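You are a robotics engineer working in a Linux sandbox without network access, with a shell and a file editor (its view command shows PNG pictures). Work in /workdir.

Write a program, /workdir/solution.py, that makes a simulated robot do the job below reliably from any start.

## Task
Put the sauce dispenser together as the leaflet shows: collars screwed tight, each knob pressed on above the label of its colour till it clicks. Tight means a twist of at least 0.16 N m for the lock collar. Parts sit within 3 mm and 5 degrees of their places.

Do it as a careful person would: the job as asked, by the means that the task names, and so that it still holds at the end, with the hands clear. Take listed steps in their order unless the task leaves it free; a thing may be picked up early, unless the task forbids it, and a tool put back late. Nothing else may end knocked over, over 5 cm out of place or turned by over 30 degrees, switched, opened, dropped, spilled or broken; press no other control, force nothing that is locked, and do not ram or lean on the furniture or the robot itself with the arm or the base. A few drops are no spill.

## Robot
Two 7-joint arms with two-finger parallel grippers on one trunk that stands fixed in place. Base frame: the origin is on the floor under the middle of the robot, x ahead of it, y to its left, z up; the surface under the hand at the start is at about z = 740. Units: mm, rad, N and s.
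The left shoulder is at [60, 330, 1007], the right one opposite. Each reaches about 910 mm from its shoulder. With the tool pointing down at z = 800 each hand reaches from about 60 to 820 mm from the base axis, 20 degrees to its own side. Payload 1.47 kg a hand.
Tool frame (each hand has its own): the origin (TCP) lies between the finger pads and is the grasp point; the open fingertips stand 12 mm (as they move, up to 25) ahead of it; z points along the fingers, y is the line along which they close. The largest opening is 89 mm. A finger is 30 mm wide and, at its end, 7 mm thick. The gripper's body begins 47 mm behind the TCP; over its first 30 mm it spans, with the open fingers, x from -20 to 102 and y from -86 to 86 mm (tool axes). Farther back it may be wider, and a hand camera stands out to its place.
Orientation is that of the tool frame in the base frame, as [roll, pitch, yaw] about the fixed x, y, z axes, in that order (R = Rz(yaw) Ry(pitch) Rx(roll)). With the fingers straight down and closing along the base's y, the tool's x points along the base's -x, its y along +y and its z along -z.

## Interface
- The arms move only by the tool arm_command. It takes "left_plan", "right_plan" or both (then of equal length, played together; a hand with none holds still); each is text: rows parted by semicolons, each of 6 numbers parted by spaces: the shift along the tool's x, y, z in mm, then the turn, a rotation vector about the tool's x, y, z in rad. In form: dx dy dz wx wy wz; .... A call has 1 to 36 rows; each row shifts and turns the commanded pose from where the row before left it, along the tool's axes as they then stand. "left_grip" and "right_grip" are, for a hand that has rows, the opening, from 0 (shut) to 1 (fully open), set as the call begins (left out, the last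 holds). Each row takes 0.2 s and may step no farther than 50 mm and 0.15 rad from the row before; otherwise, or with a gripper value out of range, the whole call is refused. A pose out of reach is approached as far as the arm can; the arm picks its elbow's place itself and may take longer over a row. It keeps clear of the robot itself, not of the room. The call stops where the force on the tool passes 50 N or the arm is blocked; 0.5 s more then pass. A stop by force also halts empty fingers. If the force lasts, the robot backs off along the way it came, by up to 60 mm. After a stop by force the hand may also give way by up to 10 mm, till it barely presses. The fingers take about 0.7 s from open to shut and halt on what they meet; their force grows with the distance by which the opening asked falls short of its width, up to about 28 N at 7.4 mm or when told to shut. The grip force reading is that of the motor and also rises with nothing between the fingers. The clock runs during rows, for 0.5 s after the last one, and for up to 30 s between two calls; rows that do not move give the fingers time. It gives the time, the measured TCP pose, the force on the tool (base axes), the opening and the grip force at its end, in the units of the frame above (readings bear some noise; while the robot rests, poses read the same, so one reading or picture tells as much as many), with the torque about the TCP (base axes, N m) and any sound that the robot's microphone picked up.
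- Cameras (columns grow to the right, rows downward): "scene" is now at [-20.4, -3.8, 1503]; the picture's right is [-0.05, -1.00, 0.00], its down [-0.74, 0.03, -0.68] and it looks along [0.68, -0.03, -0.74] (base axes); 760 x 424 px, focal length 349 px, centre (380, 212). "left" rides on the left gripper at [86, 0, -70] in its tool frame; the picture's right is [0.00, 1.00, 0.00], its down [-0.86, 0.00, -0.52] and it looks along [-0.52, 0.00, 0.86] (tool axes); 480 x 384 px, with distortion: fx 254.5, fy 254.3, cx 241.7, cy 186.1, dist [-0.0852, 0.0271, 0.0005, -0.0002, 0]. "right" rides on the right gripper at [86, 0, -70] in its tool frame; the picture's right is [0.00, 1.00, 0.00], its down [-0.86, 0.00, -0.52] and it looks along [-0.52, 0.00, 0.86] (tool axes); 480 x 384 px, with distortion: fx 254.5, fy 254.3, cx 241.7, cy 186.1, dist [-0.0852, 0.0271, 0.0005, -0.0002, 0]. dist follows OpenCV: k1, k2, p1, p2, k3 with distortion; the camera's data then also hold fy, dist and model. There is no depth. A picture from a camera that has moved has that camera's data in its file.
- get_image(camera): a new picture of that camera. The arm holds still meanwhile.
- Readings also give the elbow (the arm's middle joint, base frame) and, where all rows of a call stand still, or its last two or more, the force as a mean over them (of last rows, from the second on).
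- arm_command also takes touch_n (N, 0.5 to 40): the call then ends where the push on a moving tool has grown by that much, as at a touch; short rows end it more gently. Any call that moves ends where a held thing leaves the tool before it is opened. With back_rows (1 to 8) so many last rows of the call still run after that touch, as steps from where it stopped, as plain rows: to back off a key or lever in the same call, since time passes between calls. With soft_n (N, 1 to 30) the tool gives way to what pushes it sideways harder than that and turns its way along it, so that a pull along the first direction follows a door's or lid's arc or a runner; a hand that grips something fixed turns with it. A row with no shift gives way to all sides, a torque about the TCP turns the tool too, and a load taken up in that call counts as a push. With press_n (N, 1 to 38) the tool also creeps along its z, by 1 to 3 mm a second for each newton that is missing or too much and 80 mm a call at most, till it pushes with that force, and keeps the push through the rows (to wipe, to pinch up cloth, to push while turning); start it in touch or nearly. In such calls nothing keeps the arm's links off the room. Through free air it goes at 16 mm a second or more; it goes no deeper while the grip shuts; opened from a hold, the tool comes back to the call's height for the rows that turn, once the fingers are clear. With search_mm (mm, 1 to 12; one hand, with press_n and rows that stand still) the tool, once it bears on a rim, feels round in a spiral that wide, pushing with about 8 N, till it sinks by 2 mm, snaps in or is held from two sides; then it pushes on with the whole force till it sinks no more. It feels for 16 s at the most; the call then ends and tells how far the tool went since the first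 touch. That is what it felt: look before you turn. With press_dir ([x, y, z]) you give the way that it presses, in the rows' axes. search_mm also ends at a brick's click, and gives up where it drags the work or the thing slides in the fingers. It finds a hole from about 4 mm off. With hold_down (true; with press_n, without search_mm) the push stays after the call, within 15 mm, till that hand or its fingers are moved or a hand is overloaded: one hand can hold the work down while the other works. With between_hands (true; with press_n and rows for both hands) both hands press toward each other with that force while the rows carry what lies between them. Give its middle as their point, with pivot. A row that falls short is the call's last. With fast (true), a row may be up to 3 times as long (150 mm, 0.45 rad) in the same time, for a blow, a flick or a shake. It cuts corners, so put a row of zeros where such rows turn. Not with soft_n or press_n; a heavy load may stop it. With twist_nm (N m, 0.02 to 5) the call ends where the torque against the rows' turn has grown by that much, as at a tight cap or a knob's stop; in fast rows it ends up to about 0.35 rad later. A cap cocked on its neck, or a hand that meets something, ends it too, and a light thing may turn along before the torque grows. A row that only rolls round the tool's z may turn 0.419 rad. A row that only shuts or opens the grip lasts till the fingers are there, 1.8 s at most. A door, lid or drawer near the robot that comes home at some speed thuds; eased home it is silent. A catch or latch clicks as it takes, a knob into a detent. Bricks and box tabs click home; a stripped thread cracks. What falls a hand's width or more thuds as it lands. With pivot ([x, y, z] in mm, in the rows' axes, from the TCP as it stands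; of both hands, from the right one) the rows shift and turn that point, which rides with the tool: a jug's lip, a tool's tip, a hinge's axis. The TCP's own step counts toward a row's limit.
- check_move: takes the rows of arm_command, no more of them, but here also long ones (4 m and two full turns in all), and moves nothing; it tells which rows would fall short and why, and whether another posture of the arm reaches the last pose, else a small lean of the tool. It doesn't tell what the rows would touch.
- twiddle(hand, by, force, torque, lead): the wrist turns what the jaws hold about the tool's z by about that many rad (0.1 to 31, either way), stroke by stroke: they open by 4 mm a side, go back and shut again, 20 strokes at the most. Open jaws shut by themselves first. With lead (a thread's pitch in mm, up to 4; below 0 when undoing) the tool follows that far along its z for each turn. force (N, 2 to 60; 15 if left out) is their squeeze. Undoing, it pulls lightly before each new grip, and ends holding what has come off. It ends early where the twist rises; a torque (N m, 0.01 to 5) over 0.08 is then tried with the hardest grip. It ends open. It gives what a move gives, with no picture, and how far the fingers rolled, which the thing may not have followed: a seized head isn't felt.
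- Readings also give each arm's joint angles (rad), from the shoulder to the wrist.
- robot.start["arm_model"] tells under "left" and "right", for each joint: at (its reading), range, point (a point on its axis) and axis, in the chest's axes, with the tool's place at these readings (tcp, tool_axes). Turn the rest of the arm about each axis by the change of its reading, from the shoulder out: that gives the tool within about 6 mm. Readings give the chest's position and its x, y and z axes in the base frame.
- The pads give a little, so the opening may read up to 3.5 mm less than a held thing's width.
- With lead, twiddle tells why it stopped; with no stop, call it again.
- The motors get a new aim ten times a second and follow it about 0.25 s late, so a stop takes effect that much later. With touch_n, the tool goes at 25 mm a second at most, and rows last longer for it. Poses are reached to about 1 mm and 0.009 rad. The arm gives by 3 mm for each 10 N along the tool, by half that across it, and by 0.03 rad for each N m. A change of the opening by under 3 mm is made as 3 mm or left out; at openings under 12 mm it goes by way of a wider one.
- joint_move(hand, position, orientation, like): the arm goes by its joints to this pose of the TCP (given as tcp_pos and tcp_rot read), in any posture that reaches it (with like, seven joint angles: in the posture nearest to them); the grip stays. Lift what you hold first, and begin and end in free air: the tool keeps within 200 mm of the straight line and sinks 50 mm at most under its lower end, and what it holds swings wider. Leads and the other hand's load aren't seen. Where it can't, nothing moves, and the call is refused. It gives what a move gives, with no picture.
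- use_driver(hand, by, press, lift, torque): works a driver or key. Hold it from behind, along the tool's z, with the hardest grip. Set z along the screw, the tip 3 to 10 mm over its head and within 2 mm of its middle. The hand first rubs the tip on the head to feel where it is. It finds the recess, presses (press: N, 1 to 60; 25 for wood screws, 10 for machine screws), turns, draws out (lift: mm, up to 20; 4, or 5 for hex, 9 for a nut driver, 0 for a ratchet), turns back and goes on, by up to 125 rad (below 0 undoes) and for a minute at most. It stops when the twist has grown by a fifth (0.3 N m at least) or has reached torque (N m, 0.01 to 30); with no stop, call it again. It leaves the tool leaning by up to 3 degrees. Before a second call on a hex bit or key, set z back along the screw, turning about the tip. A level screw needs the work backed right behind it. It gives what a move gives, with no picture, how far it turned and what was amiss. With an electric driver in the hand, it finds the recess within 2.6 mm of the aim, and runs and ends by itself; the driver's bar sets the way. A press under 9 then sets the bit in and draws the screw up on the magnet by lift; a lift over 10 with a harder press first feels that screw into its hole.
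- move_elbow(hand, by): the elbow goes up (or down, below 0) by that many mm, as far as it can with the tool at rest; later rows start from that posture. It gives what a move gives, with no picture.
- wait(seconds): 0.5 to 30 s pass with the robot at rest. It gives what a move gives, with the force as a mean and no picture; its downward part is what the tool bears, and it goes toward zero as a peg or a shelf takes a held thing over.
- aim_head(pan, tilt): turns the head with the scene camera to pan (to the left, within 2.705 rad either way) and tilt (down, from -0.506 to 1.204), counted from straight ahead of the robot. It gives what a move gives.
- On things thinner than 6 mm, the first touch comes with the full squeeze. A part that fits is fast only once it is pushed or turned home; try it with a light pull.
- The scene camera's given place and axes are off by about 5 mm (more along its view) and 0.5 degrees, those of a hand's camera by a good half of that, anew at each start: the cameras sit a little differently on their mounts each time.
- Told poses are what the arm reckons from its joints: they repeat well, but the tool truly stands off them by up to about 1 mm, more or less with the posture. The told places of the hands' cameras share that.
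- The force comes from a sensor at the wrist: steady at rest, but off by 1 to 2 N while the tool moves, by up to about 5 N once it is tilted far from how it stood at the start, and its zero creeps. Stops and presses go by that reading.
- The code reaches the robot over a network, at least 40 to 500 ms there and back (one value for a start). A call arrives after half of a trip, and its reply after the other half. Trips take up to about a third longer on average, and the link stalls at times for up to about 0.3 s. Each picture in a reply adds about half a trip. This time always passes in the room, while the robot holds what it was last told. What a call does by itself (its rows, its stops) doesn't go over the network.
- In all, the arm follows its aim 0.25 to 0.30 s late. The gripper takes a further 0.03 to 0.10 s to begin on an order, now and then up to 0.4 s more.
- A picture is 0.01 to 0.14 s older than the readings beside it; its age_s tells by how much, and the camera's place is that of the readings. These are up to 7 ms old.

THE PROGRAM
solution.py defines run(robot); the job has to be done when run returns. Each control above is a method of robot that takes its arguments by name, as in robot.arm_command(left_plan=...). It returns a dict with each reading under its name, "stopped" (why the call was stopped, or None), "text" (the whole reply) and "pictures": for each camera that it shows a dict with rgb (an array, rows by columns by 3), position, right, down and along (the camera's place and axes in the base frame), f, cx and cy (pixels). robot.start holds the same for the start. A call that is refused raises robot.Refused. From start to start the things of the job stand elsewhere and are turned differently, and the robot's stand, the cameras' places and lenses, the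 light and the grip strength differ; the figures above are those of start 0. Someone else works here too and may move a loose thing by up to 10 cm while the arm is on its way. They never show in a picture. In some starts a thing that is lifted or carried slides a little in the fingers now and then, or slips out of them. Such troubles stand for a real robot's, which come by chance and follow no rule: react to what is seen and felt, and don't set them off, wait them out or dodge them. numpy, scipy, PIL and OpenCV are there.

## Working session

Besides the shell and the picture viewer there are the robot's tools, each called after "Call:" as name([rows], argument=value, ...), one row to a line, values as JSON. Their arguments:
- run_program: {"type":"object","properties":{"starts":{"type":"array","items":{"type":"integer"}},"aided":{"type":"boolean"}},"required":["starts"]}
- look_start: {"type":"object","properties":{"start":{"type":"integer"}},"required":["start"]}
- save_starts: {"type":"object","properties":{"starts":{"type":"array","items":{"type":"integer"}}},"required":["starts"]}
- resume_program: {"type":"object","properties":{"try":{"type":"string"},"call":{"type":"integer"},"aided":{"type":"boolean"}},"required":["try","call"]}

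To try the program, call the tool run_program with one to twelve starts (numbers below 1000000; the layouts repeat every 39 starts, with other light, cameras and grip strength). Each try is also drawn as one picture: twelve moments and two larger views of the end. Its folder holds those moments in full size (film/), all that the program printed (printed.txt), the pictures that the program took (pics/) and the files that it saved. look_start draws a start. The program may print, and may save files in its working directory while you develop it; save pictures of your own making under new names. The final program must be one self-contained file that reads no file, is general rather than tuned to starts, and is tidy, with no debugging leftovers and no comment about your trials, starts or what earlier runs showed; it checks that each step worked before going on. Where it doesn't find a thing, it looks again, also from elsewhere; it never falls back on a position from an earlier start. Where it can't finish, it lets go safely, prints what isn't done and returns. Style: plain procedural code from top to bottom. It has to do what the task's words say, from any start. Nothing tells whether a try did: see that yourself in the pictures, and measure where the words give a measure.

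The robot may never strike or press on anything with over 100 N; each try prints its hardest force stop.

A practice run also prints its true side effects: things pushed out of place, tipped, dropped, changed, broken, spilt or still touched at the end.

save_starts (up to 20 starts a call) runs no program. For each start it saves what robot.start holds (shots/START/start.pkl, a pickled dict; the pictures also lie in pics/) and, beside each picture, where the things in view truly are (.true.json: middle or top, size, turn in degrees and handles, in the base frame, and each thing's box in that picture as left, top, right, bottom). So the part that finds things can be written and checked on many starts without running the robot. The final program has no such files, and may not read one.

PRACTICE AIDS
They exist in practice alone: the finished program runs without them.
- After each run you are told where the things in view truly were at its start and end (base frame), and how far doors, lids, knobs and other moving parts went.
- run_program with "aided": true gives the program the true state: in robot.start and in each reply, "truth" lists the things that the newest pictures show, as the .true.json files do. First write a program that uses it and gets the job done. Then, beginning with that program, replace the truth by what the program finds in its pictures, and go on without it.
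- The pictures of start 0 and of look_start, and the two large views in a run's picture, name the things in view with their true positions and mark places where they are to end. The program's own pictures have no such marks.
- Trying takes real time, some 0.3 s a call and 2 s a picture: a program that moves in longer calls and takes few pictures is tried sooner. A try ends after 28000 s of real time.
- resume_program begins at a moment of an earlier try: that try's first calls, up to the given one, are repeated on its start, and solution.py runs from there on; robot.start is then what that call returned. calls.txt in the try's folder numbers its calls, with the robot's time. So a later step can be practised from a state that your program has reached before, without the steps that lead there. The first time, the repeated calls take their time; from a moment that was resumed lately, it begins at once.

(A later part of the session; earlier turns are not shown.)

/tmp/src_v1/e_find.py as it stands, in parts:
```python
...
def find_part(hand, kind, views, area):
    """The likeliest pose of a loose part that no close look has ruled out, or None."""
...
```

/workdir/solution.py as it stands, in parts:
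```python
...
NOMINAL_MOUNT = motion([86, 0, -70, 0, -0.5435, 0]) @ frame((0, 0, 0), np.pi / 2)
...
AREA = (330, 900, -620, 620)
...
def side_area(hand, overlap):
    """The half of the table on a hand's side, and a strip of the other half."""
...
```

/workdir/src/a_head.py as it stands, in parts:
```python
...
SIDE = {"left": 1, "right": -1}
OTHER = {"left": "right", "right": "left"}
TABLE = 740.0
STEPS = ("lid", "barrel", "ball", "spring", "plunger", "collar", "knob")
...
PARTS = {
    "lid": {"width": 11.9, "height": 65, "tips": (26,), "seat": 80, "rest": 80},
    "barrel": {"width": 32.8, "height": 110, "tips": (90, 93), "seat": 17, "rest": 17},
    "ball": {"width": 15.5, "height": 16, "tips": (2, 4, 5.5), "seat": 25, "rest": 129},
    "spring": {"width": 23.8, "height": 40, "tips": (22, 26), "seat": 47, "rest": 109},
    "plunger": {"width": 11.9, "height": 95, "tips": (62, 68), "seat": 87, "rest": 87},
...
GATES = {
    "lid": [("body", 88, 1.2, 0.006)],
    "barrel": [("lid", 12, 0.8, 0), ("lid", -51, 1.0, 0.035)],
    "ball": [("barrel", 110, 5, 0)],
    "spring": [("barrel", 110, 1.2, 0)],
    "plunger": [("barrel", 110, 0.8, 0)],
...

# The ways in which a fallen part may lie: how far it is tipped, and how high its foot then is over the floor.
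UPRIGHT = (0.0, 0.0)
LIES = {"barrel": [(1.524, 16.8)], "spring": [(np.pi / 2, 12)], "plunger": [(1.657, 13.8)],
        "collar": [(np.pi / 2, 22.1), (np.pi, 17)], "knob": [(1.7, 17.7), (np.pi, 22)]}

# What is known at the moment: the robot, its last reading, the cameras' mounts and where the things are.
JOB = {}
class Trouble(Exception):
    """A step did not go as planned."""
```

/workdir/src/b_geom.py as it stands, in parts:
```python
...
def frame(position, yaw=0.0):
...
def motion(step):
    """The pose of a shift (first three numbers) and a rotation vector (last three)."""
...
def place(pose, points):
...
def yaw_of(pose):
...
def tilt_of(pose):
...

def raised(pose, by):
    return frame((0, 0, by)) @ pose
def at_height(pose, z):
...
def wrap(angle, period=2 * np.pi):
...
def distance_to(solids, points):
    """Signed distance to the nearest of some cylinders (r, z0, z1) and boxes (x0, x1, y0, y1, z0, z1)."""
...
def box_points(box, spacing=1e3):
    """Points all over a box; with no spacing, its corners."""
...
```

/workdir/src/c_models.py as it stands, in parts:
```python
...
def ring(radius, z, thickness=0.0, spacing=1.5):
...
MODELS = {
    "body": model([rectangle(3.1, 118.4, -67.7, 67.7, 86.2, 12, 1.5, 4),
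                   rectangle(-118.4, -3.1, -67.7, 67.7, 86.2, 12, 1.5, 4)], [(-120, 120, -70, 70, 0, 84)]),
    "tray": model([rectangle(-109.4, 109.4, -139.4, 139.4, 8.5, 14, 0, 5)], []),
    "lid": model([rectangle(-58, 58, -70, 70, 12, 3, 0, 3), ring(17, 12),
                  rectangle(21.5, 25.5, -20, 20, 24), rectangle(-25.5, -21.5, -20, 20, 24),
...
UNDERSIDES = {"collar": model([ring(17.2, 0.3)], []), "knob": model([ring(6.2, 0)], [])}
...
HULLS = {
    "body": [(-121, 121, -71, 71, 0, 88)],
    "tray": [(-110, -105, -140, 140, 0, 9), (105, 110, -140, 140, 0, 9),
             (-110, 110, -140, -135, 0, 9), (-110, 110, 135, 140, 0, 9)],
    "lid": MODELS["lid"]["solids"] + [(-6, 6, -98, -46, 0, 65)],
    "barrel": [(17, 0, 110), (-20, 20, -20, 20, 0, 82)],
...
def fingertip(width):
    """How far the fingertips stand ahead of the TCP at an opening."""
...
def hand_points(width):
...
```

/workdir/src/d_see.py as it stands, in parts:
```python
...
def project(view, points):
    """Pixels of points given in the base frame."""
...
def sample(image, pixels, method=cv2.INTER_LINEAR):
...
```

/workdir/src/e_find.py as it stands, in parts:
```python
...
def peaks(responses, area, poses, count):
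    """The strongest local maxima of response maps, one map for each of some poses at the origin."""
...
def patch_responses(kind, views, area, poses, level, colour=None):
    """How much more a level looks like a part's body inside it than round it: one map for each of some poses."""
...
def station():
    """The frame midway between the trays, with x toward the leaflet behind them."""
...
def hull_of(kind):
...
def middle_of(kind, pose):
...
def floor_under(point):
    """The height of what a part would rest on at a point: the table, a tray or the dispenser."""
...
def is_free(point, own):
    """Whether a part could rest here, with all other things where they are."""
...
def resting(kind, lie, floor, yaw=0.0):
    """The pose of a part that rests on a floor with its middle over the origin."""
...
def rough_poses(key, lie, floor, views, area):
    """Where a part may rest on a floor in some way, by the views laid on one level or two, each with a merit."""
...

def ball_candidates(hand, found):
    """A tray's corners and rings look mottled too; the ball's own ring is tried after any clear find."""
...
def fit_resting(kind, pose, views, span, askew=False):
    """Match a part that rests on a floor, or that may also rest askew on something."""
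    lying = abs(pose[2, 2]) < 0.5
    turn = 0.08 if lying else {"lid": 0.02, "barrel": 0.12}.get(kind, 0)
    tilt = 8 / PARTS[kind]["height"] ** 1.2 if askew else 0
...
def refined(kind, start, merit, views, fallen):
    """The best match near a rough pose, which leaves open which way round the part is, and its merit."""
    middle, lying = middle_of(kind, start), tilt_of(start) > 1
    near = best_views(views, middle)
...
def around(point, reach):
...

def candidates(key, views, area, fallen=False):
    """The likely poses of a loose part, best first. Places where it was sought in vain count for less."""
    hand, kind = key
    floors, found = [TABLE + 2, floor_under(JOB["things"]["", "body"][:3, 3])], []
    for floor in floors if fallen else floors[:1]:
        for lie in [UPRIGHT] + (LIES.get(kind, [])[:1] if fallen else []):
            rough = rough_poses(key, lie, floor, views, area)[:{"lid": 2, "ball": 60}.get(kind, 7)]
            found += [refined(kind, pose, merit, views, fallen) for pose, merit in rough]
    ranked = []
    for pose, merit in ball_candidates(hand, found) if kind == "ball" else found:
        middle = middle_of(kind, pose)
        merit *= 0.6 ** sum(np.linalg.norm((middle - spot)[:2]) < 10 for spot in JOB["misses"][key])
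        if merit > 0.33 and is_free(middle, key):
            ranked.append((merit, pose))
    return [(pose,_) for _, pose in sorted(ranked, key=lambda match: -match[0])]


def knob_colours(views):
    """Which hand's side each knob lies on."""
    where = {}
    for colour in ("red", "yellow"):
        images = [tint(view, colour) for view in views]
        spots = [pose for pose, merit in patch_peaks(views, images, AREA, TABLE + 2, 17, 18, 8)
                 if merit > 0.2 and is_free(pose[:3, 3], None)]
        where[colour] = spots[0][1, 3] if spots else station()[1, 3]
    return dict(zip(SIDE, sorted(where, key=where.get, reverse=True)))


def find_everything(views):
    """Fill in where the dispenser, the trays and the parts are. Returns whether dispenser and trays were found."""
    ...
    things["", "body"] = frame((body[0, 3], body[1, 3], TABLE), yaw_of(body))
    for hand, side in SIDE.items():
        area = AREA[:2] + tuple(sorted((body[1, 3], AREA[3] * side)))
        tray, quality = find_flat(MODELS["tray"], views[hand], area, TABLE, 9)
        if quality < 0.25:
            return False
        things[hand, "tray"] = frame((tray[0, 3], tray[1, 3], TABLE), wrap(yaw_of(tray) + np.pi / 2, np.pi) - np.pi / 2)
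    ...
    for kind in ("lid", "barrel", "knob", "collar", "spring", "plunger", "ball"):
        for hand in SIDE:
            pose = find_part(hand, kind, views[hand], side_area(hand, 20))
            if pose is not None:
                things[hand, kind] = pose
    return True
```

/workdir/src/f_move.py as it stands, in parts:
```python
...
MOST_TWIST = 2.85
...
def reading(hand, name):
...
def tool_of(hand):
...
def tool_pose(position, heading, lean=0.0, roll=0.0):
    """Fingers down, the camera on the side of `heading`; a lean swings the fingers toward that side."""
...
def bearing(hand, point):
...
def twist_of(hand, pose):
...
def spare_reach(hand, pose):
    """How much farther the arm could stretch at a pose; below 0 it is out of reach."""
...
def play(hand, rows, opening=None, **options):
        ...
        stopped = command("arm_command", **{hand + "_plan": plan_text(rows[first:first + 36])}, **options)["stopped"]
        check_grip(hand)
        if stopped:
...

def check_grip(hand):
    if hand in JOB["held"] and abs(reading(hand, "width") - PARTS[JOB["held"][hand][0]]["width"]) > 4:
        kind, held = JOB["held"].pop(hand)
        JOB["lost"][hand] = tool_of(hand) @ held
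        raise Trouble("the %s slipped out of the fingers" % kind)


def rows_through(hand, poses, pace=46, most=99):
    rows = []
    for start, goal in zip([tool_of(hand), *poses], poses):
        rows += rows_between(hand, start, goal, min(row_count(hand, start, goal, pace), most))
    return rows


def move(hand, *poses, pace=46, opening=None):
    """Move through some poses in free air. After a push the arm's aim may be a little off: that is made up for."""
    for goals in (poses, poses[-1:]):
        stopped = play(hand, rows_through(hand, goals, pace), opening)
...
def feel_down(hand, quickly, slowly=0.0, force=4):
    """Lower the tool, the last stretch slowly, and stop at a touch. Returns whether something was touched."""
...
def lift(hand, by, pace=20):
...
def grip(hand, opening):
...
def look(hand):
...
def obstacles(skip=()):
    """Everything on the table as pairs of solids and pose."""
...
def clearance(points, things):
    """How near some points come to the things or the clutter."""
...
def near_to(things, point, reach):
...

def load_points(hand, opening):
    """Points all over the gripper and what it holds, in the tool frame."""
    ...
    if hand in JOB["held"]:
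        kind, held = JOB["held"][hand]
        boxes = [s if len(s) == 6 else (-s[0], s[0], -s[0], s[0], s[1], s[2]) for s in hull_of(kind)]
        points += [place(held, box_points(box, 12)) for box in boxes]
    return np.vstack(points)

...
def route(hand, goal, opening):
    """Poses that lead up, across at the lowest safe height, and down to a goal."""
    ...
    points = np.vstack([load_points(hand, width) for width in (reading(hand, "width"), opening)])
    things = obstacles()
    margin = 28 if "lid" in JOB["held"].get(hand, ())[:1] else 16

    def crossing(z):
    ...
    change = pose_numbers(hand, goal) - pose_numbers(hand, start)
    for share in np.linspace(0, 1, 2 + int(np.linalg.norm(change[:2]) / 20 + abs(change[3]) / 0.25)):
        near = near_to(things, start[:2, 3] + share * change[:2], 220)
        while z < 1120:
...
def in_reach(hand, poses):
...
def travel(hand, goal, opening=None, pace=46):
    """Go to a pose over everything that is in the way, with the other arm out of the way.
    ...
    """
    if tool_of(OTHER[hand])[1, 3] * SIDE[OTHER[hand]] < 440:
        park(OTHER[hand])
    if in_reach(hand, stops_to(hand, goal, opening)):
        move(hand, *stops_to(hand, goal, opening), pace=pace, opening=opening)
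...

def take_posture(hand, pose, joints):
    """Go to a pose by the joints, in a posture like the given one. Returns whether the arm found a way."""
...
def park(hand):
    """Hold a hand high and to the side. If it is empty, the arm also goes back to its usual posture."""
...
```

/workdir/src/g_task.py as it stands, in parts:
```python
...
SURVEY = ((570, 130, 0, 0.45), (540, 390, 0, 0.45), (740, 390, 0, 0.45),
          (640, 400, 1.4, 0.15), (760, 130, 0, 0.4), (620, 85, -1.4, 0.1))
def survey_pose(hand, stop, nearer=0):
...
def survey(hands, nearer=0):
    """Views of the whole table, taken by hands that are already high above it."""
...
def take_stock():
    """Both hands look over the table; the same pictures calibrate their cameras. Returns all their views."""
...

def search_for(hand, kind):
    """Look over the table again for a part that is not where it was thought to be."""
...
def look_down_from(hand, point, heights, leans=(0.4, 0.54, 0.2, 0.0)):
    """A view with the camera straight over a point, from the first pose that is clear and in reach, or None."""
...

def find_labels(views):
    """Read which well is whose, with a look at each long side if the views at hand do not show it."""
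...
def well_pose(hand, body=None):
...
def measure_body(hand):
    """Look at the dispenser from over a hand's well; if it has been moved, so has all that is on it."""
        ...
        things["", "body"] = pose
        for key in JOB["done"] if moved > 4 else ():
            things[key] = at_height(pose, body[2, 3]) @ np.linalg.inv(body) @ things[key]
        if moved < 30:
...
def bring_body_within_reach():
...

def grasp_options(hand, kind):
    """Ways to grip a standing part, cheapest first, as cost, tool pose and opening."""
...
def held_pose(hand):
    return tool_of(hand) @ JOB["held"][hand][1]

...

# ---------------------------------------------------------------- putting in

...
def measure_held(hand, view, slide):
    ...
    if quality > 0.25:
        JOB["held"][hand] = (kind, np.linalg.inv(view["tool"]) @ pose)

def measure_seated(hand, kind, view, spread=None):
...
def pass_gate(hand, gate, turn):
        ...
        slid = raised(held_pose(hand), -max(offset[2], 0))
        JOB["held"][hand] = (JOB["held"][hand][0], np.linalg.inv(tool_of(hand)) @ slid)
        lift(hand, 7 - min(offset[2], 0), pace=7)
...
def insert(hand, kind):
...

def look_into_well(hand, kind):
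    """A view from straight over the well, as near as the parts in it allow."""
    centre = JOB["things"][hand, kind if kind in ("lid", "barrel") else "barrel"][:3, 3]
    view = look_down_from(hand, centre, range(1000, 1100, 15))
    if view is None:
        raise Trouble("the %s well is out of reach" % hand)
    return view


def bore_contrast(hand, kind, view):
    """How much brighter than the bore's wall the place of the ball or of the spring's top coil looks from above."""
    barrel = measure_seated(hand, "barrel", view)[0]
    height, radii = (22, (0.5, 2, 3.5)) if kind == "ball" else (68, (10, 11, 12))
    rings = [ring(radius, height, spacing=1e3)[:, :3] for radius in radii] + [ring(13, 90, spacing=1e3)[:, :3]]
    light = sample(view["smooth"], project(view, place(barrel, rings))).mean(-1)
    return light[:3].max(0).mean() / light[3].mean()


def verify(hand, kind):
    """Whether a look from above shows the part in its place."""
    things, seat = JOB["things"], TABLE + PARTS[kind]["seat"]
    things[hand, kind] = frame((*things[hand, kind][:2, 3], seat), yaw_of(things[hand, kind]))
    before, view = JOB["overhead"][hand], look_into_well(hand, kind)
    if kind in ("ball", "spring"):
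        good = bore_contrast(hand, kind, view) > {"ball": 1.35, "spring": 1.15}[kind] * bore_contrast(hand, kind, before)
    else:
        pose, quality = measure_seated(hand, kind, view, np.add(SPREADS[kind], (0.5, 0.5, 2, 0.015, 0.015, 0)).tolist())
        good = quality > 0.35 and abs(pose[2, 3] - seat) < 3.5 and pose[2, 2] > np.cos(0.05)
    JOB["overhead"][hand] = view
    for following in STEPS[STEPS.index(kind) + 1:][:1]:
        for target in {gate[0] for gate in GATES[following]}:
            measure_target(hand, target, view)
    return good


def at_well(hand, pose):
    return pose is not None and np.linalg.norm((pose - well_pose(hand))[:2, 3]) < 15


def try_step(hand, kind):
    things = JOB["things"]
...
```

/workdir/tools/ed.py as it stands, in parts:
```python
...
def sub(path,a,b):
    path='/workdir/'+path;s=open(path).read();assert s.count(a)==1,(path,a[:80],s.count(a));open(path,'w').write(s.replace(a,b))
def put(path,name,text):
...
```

```bash
cd /workdir; cp -r src /tmp/src_before_recovery; cat > /tmp/e.py <<'E'
exec(open('/workdir/tools/ed.py').read())
# ---- head
sub(A,'''# The ways in which a fallen part may lie: how far it is tipped, and how high its foot then is over the floor.
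UPRIGHT = (0.0, 0.0)
LIES = {"barrel": [(1.524, 16.8)], "spring": [(np.pi / 2, 12)], "plunger": [(1.657, 13.8)],
        "collar": [(np.pi / 2, 22.1), (np.pi, 17)], "knob": [(1.7, 17.7), (np.pi, 22)]}
''','''# The ways in which a part may rest: how far it is tipped, and how high its foot then is over the floor.
UPRIGHT = (0.0, 0.0)
ON_SIDE = {"barrel": (1.524, 16.8), "spring": (np.pi / 2, 12), "plunger": (1.657, 13.8),
           "collar": (np.pi / 2, 22.1), "knob": (1.7, 17.7)}
UPSIDE_DOWN = {"collar": (np.pi, 17), "knob": (np.pi, 22)}
# Where along its axis a fallen part may be gripped.
FALLEN_GRIPS = {"barrel": (55, 44, 98), "spring": (22, 28), "plunger": (48, 62), "collar": (8.5,), "knob": (9.5,)}
''')
# ---- finding
put(E,'candidates','''
def candidates(key, views, area, fallen=False):
    """The likely poses of a loose part, best first. Places where it was sought before come later."""
    hand, kind = key
    floors, found = [TABLE + 2, floor_under(JOB["things"]["", "body"][:3, 3])], []
    for floor in floors if fallen else floors[:1]:
        for lie in (UPRIGHT, ON_SIDE[kind]) if fallen and kind in ON_SIDE else [UPRIGHT]:
            rough = rough_poses(key, lie, floor, views, area)[:{"lid": 2, "ball": 60}.get(kind, 7)]
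            found += [refined(kind, pose, merit, views, fallen) for pose, merit in rough]
    ranked = []
    for pose, merit in ball_candidates(hand, found) if kind == "ball" else found:
        middle = middle_of(kind, pose)
        misses = sum(np.linalg.norm((middle - spot)[:2]) < 10 for spot in JOB["sought"][key])
        if merit > 0.33 and is_free(middle, key):
            ranked.append((merit * 0.6 ** misses, pose))
    return [pose for _, pose in sorted(ranked, key=lambda match: -match[0])]


def right_way_up(kind, pose, view, views):
    """A standing part's pose, or that pose turned over if a close view shows the part's underside."""
    if kind not in UPSIDE_DOWN or tilt_of(pose) > 1:
        return pose
    turned = pose @ motion([0, 0, UPSIDE_DOWN[kind][1], np.pi, 0, 0])
    if fit(UNDERSIDES[kind], turned, [view], [1, 1, 0.3, 0, 0, 0], span=3)[1] < 0.4:
        return pose
    middle = middle_of(kind, pose)
    turned = frame(middle * (1, 1, 0)) @ resting(kind, UPSIDE_DOWN[kind], floor_under(middle))
    return refined(kind, turned, 0, views, True)[0]
''')
sub(E,'middle, lying = middle_of(kind, start), tilt_of(start) > 1','middle, lying = middle_of(kind, start), is_lying(start)')
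sub(E,'    lying = abs(pose[2, 2]) < 0.5\n','    lying = is_lying(pose)\n')
sub(B,'def raised(','''def is_lying(pose):
    return abs(pose[2, 2]) < 0.5


def raised(''')
put(E,'knob_colours','''
def knob_colours(views):
    """Which hand's side each knob lies on."""
    where, poses = {}, [frame((0, 0, TABLE + 2))]
    for colour in ("red", "yellow"):
        found = peaks(patch_responses("knob", views, AREA, poses, TABLE + 19, colour), AREA, poses, 8)
        spots = [pose[:3, 3] for pose, merit in found
                 if merit > 0.2 and floor_under(pose[:3, 3]) < TABLE + 10 and is_free(pose[:3, 3], None)]
        where[colour] = spots[0][1] if spots else station()[1, 3]
    return dict(zip(SIDE, sorted(where, key=where.get, reverse=True)))
''')
sub(E,'''        for hand in SIDE:
            pose = find_part(hand, kind, views[hand], side_area(hand, 20))
            if pose is not None:
                things[hand, kind] = pose
''','''        for hand, side in SIDE.items():
            area = AREA[:2] + tuple(sorted((station()[1, 3] - 20 * side, AREA[3] * side)))
            for pose in candidates((hand, kind), views[hand], area)[:1]:
                things[hand, kind] = pose
''')
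# ---- moving
put(F,'check_grip','''
def check_grip(hand):
    if hand in JOB["held"] and abs(reading(hand, "width") - PARTS[JOB["held"][hand]["kind"]]["width"]) > 4:
        raise Trouble("the %s slipped out of the fingers" % part_leaves(hand)[1])


def held_pose(hand):
    return tool_of(hand) @ JOB["held"][hand]["pose"]


def part_leaves(hand):
    """Note that a hand no longer holds its part, and whether that happened over the part's well."""
    key = JOB["held"][hand]["key"]
    JOB["left_over_well"] = np.linalg.norm((held_pose(hand) - well_pose(key[0]))[:2, 3]) < 20
    del JOB["held"][hand]
    return key
''')
sub(F,'''        kind, held = JOB["held"][hand]
        boxes = [s if len(s) == 6 else (-s[0], s[0], -s[0], s[0], s[1], s[2]) for s in hull_of(kind)]
        points += [place(held, box_points(box, 12)) for box in boxes]
    return np.vstack(points)''','''        points.append(place(JOB["held"][hand]["pose"], part_points(JOB["held"][hand]["kind"])))
    return np.vstack(points)''')
sub(F,'def load_points(','''def part_points(kind):
    boxes = [s if len(s) == 6 else (-s[0], s[0], -s[0], s[0], s[1], s[2]) for s in hull_of(kind)]
    return np.vstack([box_points(box, 12) for box in boxes])


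def load_points(''')
sub(F,'''    things = obstacles()
    margin = 28 if "lid" in JOB["held"].get(hand, ())[:1] else 16
''','''    things = obstacles() + [([(2000, -50, 0)], frame((0, 0, TABLE)))]
    # A lid sags in the fingers.
    margin = 28 if JOB["held"].get(hand, {}).get("kind") == "lid" else 16
''')
sub(F,'abs(change[3]) / 0.25)):','np.abs(change[3:]).sum() / 0.25)):')
sub(F,'near = near_to(things, start[:2, 3] + share * change[:2], 220)','near = near_to(things, start[:2, 3] + share * change[:2], 260)')
sub(F,'''    if tool_of(OTHER[hand])[1, 3] * SIDE[OTHER[hand]] < 440:
        park(OTHER[hand])
    if in_reach''','''    make_way(hand)
    if in_reach''')
sub(F,'def take_posture(','''def make_way(hand):
    if tool_of(OTHER[hand])[1, 3] * SIDE[OTHER[hand]] < 440:
        park(OTHER[hand])


def take_posture(''')
# ---- task
put(G,'search_for','')
sub(G,'def find_labels(','''def close_view(hand, point):
    """A close view from straight above by a hand, else by the other one; None if neither gets there."""
    for looker in (hand, OTHER[hand]):
        view = look_down_from(looker, point, range(int(point[2]) + 160, 1100, 30))
        if view is not None:
            return view
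    return None


def measure_loose(kind, pose, view):
    """The pose of a loose part from a close view of where it is thought to be, or None."""
    if view is None:
        return None
    if kind == "ball":
        area, poses = around(pose[:3, 3], 40), [frame((0, 0, pose[2, 3]))]
        found = peaks(patch_responses(kind, [view], area, poses, pose[2, 3] + 8), area, poses, 4)
        found = [at for at, merit in found if merit > 0.175 and np.linalg.norm((at - pose)[:2, 3]) < 8]
        return fit_resting(kind, found[0], [view], 5)[0] if found else None
    pose, quality = fit_resting(kind, pose, [view], 10)
    return pose if quality > (0.25 if is_lying(pose) else 0.33) else None


def inspect(key, spot, views):
    """How a part rests near a spot, by a close view together with those at hand; None if it is not there."""
    kind, view = key[1], close_view(key[0], spot)
    if view is not None:
        for pose in candidates(key, views + [view], around(spot, 110), fallen=True):
            if np.linalg.norm((middle_of(kind, pose) - spot)[:2]) < 25:
                pose = measure_loose(kind, pose, view)
                return None if pose is None else right_way_up(kind, pose, view, views + [view])
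    return None


def search_for(key):
    """Look over the table for a part, with the other hand too if need be. Returns whether it was found."""
    hand, views = key[0], []
    for looker, nearer in ((hand, 0), (OTHER[hand], 0), (hand, 80)):
        travel(looker, survey_pose(looker, SURVEY[0], nearer), opening=89)
        views += survey([looker], nearer)[looker]
        for guess in candidates(key, views, AREA, fallen=True)[:3]:
            JOB["sought"][key].append(middle_of(key[1], guess))
            pose = inspect(key, JOB["sought"][key][-1], views)
            if pose is not None:
                JOB["things"][key] = pose
                return True
    return False


def find_labels(''')
s=open('/workdir/'+G).read()
i=s.index('def grasp_options');j=s.index('# ---------------------------------------------------------------- putting in')
s=s[:i]+'''def is_standing(pose):
    return tilt_of(pose) < 0.12


def hover_height(kind):
    """How far over its grip the hand stops for a last look at a part."""
    return max(PARTS[kind]["height"] - PARTS[kind]["tips"][0] + 20, 40)


def tightness(gap):
    """The cost of passing something at a distance."""
    return 0.5 * max(10 - gap, 0) ** 2 + 25 * max(2 - gap, 0) if gap > 0 else np.inf


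def holds_on(kind, tilt):
    """Ways for the tool to meet a part, with their costs: the part's axis is z, and the camera is on its +x side."""
    part, holds = PARTS[kind], []
    if tilt < 1:
        leans, heights, depths = (0, 0.2, -0.2, 0.38, -0.38, 0.55), np.add(part["tips"], 8), [8]
        offsets = {"lid": [0], "ball": (0, 5, -5, 9, -9), "collar": (0, 6, -6), "knob": (0, 6, -6)}.get(kind, (0, 5, -5))
    else:
        # The hand comes in aslant, so that it can turn the part by a quarter and still stay off the table.
        leans = [way * (tilt - slant) for way in (1, -1) for slant in (0.38, 0.5, 0.65, 0.8, 0.95, 1.1)]
        heights, depths, offsets = FALLEN_GRIPS[kind], (9, 5), (0, 5, -5, 10, -10)
    for lean in leans:
        for rank, height in enumerate(heights):
            for depth in depths:
                holds += [(3 * rank + abs(offset) + depths[0] - depth,
                           tool_pose((0, 0, height), 0, lean) @ frame((-offset, 0, depth - fingertip(part["width"]))))
                          for offset in offsets]
    return holds


def grasp_options(hand, kind, pose):
    """Ways to grip a part, cheapest first, as cost, tool pose and opening."""
    spot, spins = (0, 0, 0), bearing(hand, pose[:3, 3]) - yaw_of(pose) + np.arange(-17, 18) * 0.18
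    if kind == "lid":
        spot, spins = (0, -58.5, 0), (np.pi / 2, -np.pi / 2)
    elif is_lying(pose):
        spins = (0, np.pi)
    options, width = [], PARTS[kind]["width"]
    for cost, hold in holds_on(kind, tilt_of(pose)):
        if tilt_of(pose) > 1:
            rests = [(lie, lean) for lie, lean in ways_to_rest(kind, np.linalg.inv(hold)) if lie[0] < tilt_of(pose) - 1]
            if not rests:
                continue
            cost += 80 * max(abs(rests[0][1]) - 1.0, 0)
        for spin in spins:
            tool = pose @ frame(spot, spin) @ hold
            slant = np.pi - tilt_of(tool)
            if slant < 1.2 and spare_reach(hand, raised(tool, hover_height(kind))) > 6:
                twist = abs(twist_of(hand, tool))
                total = cost + 40 * slant + 1.5 * twist + 10 * max(twist - 2.2, 0)
                options += [(total, tool, width + 17), (total + 5, tool, width + 9)] * int(twist < MOST_TWIST)
    return sorted(options, key=lambda option: option[0])


def plan_grasp(hand, key):
    """The tool pose and opening with which a hand grips a part with the most room, or None."""
    kind, pose = key[1], JOB["things"][key]
    middle, above = middle_of(kind, pose), hover_height(kind)
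    things = near_to(obstacles(skip=[key]), middle, 200 if is_standing(pose) else 380)
    things = [(solids, at) for solids, at in things if kind != "ball" or np.linalg.norm((at - pose)[:2, 3]) > 4]
    own, floor = MODELS[kind]["solids"] or HULLS[kind], floor_under(middle)
    shut, opened, ranked = hand_points(PARTS[kind]["width"]), {}, []
    for cost, tool, opening in grasp_options(hand, kind, pose):
        if len(ranked) >= 8 and cost > ranked[7][0]:
            break
        if opening not in opened:
            opened[opening] = np.vstack([shut, hand_points(opening)])
        points = place(tool, opened[opening])
        if points[:, 2].min() < floor + 0.5 or distance_to(own, place(np.linalg.inv(pose), points)).min() < -1.5:
            continue
        if kind == "lid":
            cost += 100 * (abs(twist_of(hand, well_pose(key[0]) @ np.linalg.inv(pose) @ tool)) > MOST_TWIST)
        sight = np.linspace(middle, place(raised(tool, above), NOMINAL_MOUNT[:3, 3]), 12)[2:]
        cost += tightness(clearance(points, things)) + 10 * (clearance(sight, things) < 8)
        if cost < np.inf:
            ranked = sorted(ranked + [(cost, tool, opening)], key=lambda option: option[0])
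    for _, tool, opening in ranked[:8]:
        make_way(hand)
        if in_reach(hand, route(hand, raised(tool, above), opening) + [tool]):
            return tool, opening
    return None


def give_up_place(key, why):
    del JOB["things"][key]
    raise Trouble(why % key[1])


def measure_from_above(key):
    kind, pose = key[1], JOB["things"][key]
    JOB["things"][key] = pose = measure_loose(kind, pose, close_view(key[0], middle_of(kind, pose)))
    if pose is None:
        give_up_place(key, "the %s is not where it was")


def reach_for(key):
    """Bring an open hand over a part and measure the part anew. Returns the hand, its grip's pose and its opening."""
    kind, things = key[1], JOB["things"]
    # Seen from the side, a spring's coils leave its middle in doubt.
    overhead = kind == "spring" or not is_standing(things[key])
    if overhead:
        measure_from_above(key)
    for hand in (key[0], OTHER[key[0]]):
        grasp = plan_grasp(hand, key)
        if grasp is not None:
            break
    else:
        give_up_place(key, "there is no room to grip the %s")
    (tool, opening), before, above = grasp, things[key], hover_height(kind)
    travel(hand, raised(tool, above), opening=opening)
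    if is_standing(before):
        pose = measure_loose(kind, before, look(hand))
        if pose is None:
            measure_from_above(key)
            travel(hand, raised(tool, above), opening=opening)
        elif not overhead or np.linalg.norm((pose - before)[:3, 3]) > 3.5:
            things[key] = pose
    change = things[key] @ np.linalg.inv(before) if kind == "lid" else frame((things[key] - before)[:3, 3])
    return hand, change @ tool, opening


def pick_up(key):
    """Lift a part with its own hand or, where that cannot get at it, with the other. Returns the hand."""
    kind = key[1]
    hand, tool, opening = reach_for(key)
    move(hand, raised(tool, hover_height(kind) - 12))
    feel_down(hand, tool_of(hand)[2, 3] - tool[2, 3], force=5)
    reached = tool_of(hand)
    if reached[2, 3] > tool[2, 3] + 3 or abs(grip(hand, 0) - PARTS[kind]["width"]) > 3.5:
        grip(hand, opening)
        move(hand, raised(tool, hover_height(kind)))
        give_up_place(key, "the jaws did not close on the %s")
    pose = JOB["things"].pop(key)
    held = np.linalg.inv(tool) @ pose
    held[:3, 3] = place(np.linalg.inv(reached), pose[:3, 3]) * (1, 0, 1)
    JOB["held"][hand] = {"key": key, "kind": kind, "pose": held}
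    lift(hand, 35, pace=15)
    return hand


def let_go(hand, play_room, rise):
    pose = held_pose(hand)
    key = part_leaves(hand)
    JOB["things"][key] = pose
    grip(hand, PARTS[key[1]]["width"] + play_room)
    if rise:
        lift(hand, rise)


def ways_to_rest(kind, held):
    """The ways in which a held part can be laid on a floor, upright first, each with the tool's lean for it."""
    ways, points = [], hand_points(PARTS[kind]["width"] + 24)
    tipped = np.arctan2(held[0, 2], -held[2, 2])
    for lie in [UPRIGHT] + [lies[kind] for lies in (ON_SIDE, UPSIDE_DOWN) if kind in lies]:
        for lean in sorted({wrap(tipped - lie[0]), wrap(tipped + lie[0])}, key=abs):
            tool = tool_pose((0, 0, 0), 0, lean)
            if abs(lean) < 1.25 and place(tool, points)[:, 2].min() - (tool @ held)[2, 3] + lie[1] > 1.5:
                ways.append((lie, lean))
    return ways


def free_spots(key, things):
    """Places on the table or a tray with room round them, in easy reach of the hand that needs the part."""
    spots, room = [], 100 if key[1] == "lid" else 42
    for spot in box_points((400, 720, -450, 450, 0, 0), 20):
        spot[2] = floor_under(spot)
        reach = spare_reach(key[0], tool_pose(spot + (0, 0, 150), 0))
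        if spot[2] < TABLE + 10 and 30 < reach < 350 and clearance(spot[None] + (0, 0, 5), things) > room:
            spots.append(spot)
    return spots


def plan_set_down(hand):
    """A tool pose that rests the held part on a free spot, as near upright as the grip allows, and how it rests."""
    key, kind, held = (JOB["held"][hand][name] for name in ("key", "kind", "pose"))
    things, points = obstacles(), hand_points(PARTS[kind]["width"] + 24)
    spots, now = free_spots(key, things), tool_of(hand)
    for lie, lean in ways_to_rest(kind, held):
        options, checks = [], 0
        for spot in spots:
            for twist in np.arange(-6, 7) * 0.4:
                tool = tool_pose((0, 0, 0), bearing(hand, spot) + twist, lean)
                tool[:3, 3] = spot + (0, 0, lie[1]) - (tool @ held)[:3, 3]
                if 15 < spare_reach(hand, raised(tool, 40)) < 380:
                    options.append((np.linalg.norm((tool - now)[:2, 3]) + 60 * abs(twist), tool))
        for _, tool in sorted(options, key=lambda option: option[0]):
            if checks < 25 and clearance(place(tool, points), things) > 18:
                checks += 1
                if in_reach(hand, route(hand, raised(tool, 35), reading(hand, "width")) + [tool]):
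                    return tool, lie
    raise Trouble("there is no room to set the %s down" % kind)


def set_down(hand):
    """Rest what a hand holds on a free spot, and leave the hand high over it."""
    key, kind = JOB["held"][hand]["key"], JOB["held"][hand]["kind"]
    tool, lie = plan_set_down(hand)
    travel(hand, raised(tool, 35), pace=36)
    feel_down(hand, 20, 27)
    let_go(hand, 24, PARTS[kind]["height"] + 25)
    pose = JOB["things"][key]
    middle = middle_of(kind, pose)
    yaw = np.arctan2(pose[1, 2], pose[0, 2]) if is_lying(pose) else yaw_of(pose)
    JOB["things"][key] = frame(middle * (1, 1, 0)) @ resting(kind, lie, floor_under(middle), yaw)


def fetch(hand, kind):
    """Take a part in hand, upright. One that has fallen, or that only the other hand gets at, is first set down anew."""
    for _ in range(4):
        standing, holder = is_standing(JOB["things"][hand, kind]), pick_up((hand, kind))
        if standing and holder == hand:
            return
        set_down(holder)
        park(holder)
    raise Trouble("the %s could not be stood up" % kind)


'''+s[j:]
i=s.index('def look_into_well')
s=s[:i]+'''def look_into_well(hand, kind):
    """A view from straight over the well, as near as the parts in it allow."""
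    centre = well_pose(hand) if kind == "lid" else JOB["things"][hand, "barrel"]
    view = look_down_from(hand, centre[:3, 3], range(1000, 1100, 15))
    if view is None:
        raise Trouble("the %s well is out of reach" % hand)
    return view


def bore_contrast(hand, kind, view):
    """How much brighter than the bore's wall the place of the ball or of the spring's top coil looks from above."""
    barrel = measure_seated(hand, "barrel", view)[0]
    height, radii = (22, (0.5, 2, 3.5)) if kind == "ball" else (68, (10, 11, 12))
    rings = [ring(radius, height, spacing=1e3)[:, :3] for radius in radii] + [ring(13, 90, spacing=1e3)[:, :3]]
    light = sample(view["smooth"], project(view, place(barrel, rings))).mean(-1)
    return light[:3].max(0).mean() / light[3].mean()


def seen_at_well(hand, kind, view):
    """The pose in which a view from above shows a part at its well, or None."""
    things, seat = JOB["things"], JOB["things"][hand, kind]
    if kind in ("ball", "spring"):
        gain = bore_contrast(hand, kind, view) / bore_contrast(hand, kind, JOB["overhead"][hand])
        return seat if gain > {"ball": 1.35, "spring": 1.1}[kind] else None
    found, spread = [], np.add(SPREADS[kind], (0.5, 0.5, 2, 0.015, 0.015, 0)).tolist()
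    for rise in (0, 6, 12):
        things[hand, kind] = raised(seat, rise)
        pose, quality = measure_seated(hand, kind, view, spread)
        found.append((quality - 0.006 * rise, pose))
    things[hand, kind] = seat
    quality, pose = max(found, key=lambda match: match[0])
    return pose if quality > 0.38 else None


def check_seat(hand, kind):
    """Whether a look from above shows a part in its well, as deep as it goes by itself.

    If it is not, it counts as loose again: where it shows, or else at a place that has yet to be found.
    """
    things, key, part = JOB["things"], (hand, kind), PARTS[kind]
    pose = things.get(key, gate_pose(hand, GATES[kind][0]))
    things[key] = frame((*pose[:2, 3], TABLE + part["seat"]), yaw_of(pose))
    view = look_into_well(hand, kind)
    pose = seen_at_well(hand, kind, view)
    if pose is None:
        del things[key]
    elif not part["seat"] - 3.5 < pose[2, 3] - TABLE < part["rest"] + 3.5 or tilt_of(pose) > 0.05:
        things[key] = pose
    else:
        note_targets(hand, kind, view)
        return True
    return False


def note_targets(hand, kind, view):
    """Measure, in a view from above, what the next part will go into."""
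    JOB["overhead"][hand] = view
    for following in STEPS[STEPS.index(kind) + 1:][:1]:
        for target in {gate[0] for gate in GATES[following]}:
            measure_target(hand, target, view)


def put_in(hand, kind):
    """Fetch a part, put it into its well and let go. The fingers stay round a collar."""
    if kind == "lid":
        measure_body(hand)
        if not JOB["done"]:
            bring_body_within_reach()
    JOB["heard"] = ""
    fetch(hand, kind)
    insert(hand, kind)
    let_go(hand, 10, 0 if kind == "collar" else hover_height(kind))


def make_fast(hand, kind):
    """Finish a step once the part is in its well, and check it: by the thread's turns, by the click or by a look."""
    if kind == "collar":
        screw_collar(hand)
        lift(hand, 80, pace=30)
        JOB["things"][hand, kind] = at_height(JOB["things"][hand, kind], TABLE + PARTS[kind]["seat"])
        note_targets(hand, kind, look_into_well(hand, kind))
    elif kind == "knob":
        press_knob(hand)
    elif not check_seat(hand, kind):
        raise Trouble("the %s is not seen in its place" % kind)


def install(hand, kind):
    """Do one step of the leaflet at one well, with a few tries. Returns whether it is done."""
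    key, JOB["left_over_well"] = (hand, kind), False
    for attempt in range(6):
        try:
            for holder in list(JOB["held"]):
                set_down(holder)
            if attempt:
                park(hand)
            if not (JOB["left_over_well"] and check_seat(hand, kind)):
                if key not in JOB["things"] and not search_for(key):
                    # A ball or spring that left the fingers over the bore and is nowhere else can only be inside.
                    return kind in ("ball", "spring") and JOB["left_over_well"]
                put_in(hand, kind)
            elif kind not in ("collar", "knob"):
                return True
            make_fast(hand, kind)
            return True
        except Trouble as trouble:
            print("%s pump: %s" % (JOB["colour"][hand], trouble))
    return False


def assemble():
    find_labels(take_stock())
    bring_body_within_reach()
    hands = list(SIDE)
    for kind in STEPS:
        for hand in hands:
            if not install(hand, kind):
                raise Trouble("the %s of the %s pump could not be fitted" % (kind, JOB["colour"][hand]))
            JOB["done"].append((hand, kind))
        hands.reverse()


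def withdraw():
    """Set down what is still held, and take both hands clear of the work."""
    for hand in sorted(SIDE, key=lambda side: side not in JOB["held"]):
        for _ in range(2):
            try:
                if hand in JOB["held"]:
                    set_down(hand)
                park(hand)
                break
            except (Trouble, JOB["robot"].Refused) as trouble:
                print("%s hand: %s" % (hand, trouble))


def run(robot):
    steps = [(hand, kind) for kind in STEPS for hand in SIDE]
    JOB.clear()
    JOB.update(robot=robot, reading=robot.start, heard="", mount=dict.fromkeys(SIDE, NOMINAL_MOUNT), things={},
               sought={key: [] for key in steps}, held={}, done=[], overhead={})
    try:
        assemble()
    except (Trouble, robot.Refused) as trouble:
        print("Stopped:", trouble)
    if "colour" in JOB:
        withdraw()
    left = ["%s (%s hand)" % (kind, hand) for hand, kind in steps if (hand, kind) not in JOB["done"]]
    print("Not done: " + ", ".join(left) if left else "The dispenser is assembled.")
'''
s=s.replace('''    kind, held = JOB["held"][hand]
    if kind in ("ball", "spring"):''','''    kind, held = JOB["held"][hand]["kind"], JOB["held"][hand]["pose"]
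    if kind in ("ball", "spring"):''')
s=s.replace('JOB["held"][hand] = (kind, np.linalg.inv(view["tool"]) @ pose)','JOB["held"][hand]["pose"] = np.linalg.inv(view["tool"]) @ pose')
s=s.replace('JOB["held"][hand] = (JOB["held"][hand][0], np.linalg.inv(tool_of(hand)) @ slid)','JOB["held"][hand]["pose"] = np.linalg.inv(tool_of(hand)) @ slid')
s=s.replace('JOB["held"][hand][0]','JOB["held"][hand]["kind"]').replace('JOB["held"][hand][1]','JOB["held"][hand]["pose"]')
s=s.replace('''        for key in JOB["done"] if moved > 4 else ():
            things[key] =''','''        for key in things.keys() & JOB["done"] if moved > 4 else ():
            things[key] =''')
open('/workdir/'+G,'w').write(s)
E
python3 /tmp/e.py; grep -n "misses\|bench\|\"lost\"\|side_area\|find_part\|on_floor\|LIES\|patch_peaks\|edge_peaks" src/*.py
```

```text
src/d_see.py:104:    misses = offsets - (steps @ jacobian.T)[..., None]
src/d_see.py:105:    return (strengths * np.exp(-0.5 * (misses / blur) ** 2)).max(-1).sum(-1)
src/d_see.py:133:            misses = offsets - (jacobian @ step)[:, None]
src/d_see.py:134:            weights = strengths * np.exp(-0.5 * (misses / blur) ** 2)
src/d_see.py:137:            pull = jacobian.T @ (weights * misses).sum(1) - (so_far + step) / spread ** 2
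src/e_find.py:301:        misses = sum(np.linalg.norm((middle - spot)[:2]) < 10 for spot in JOB["sought"][key])
src/e_find.py:303:            ranked.append((merit * 0.6 ** misses, pose))
src/g_task.py:526:def chance(misses, play_room, doubt):
src/g_task.py:528:    return 1 / (1 + np.exp((np.linalg.norm(misses, axis=-1) - play_room) / doubt))
```

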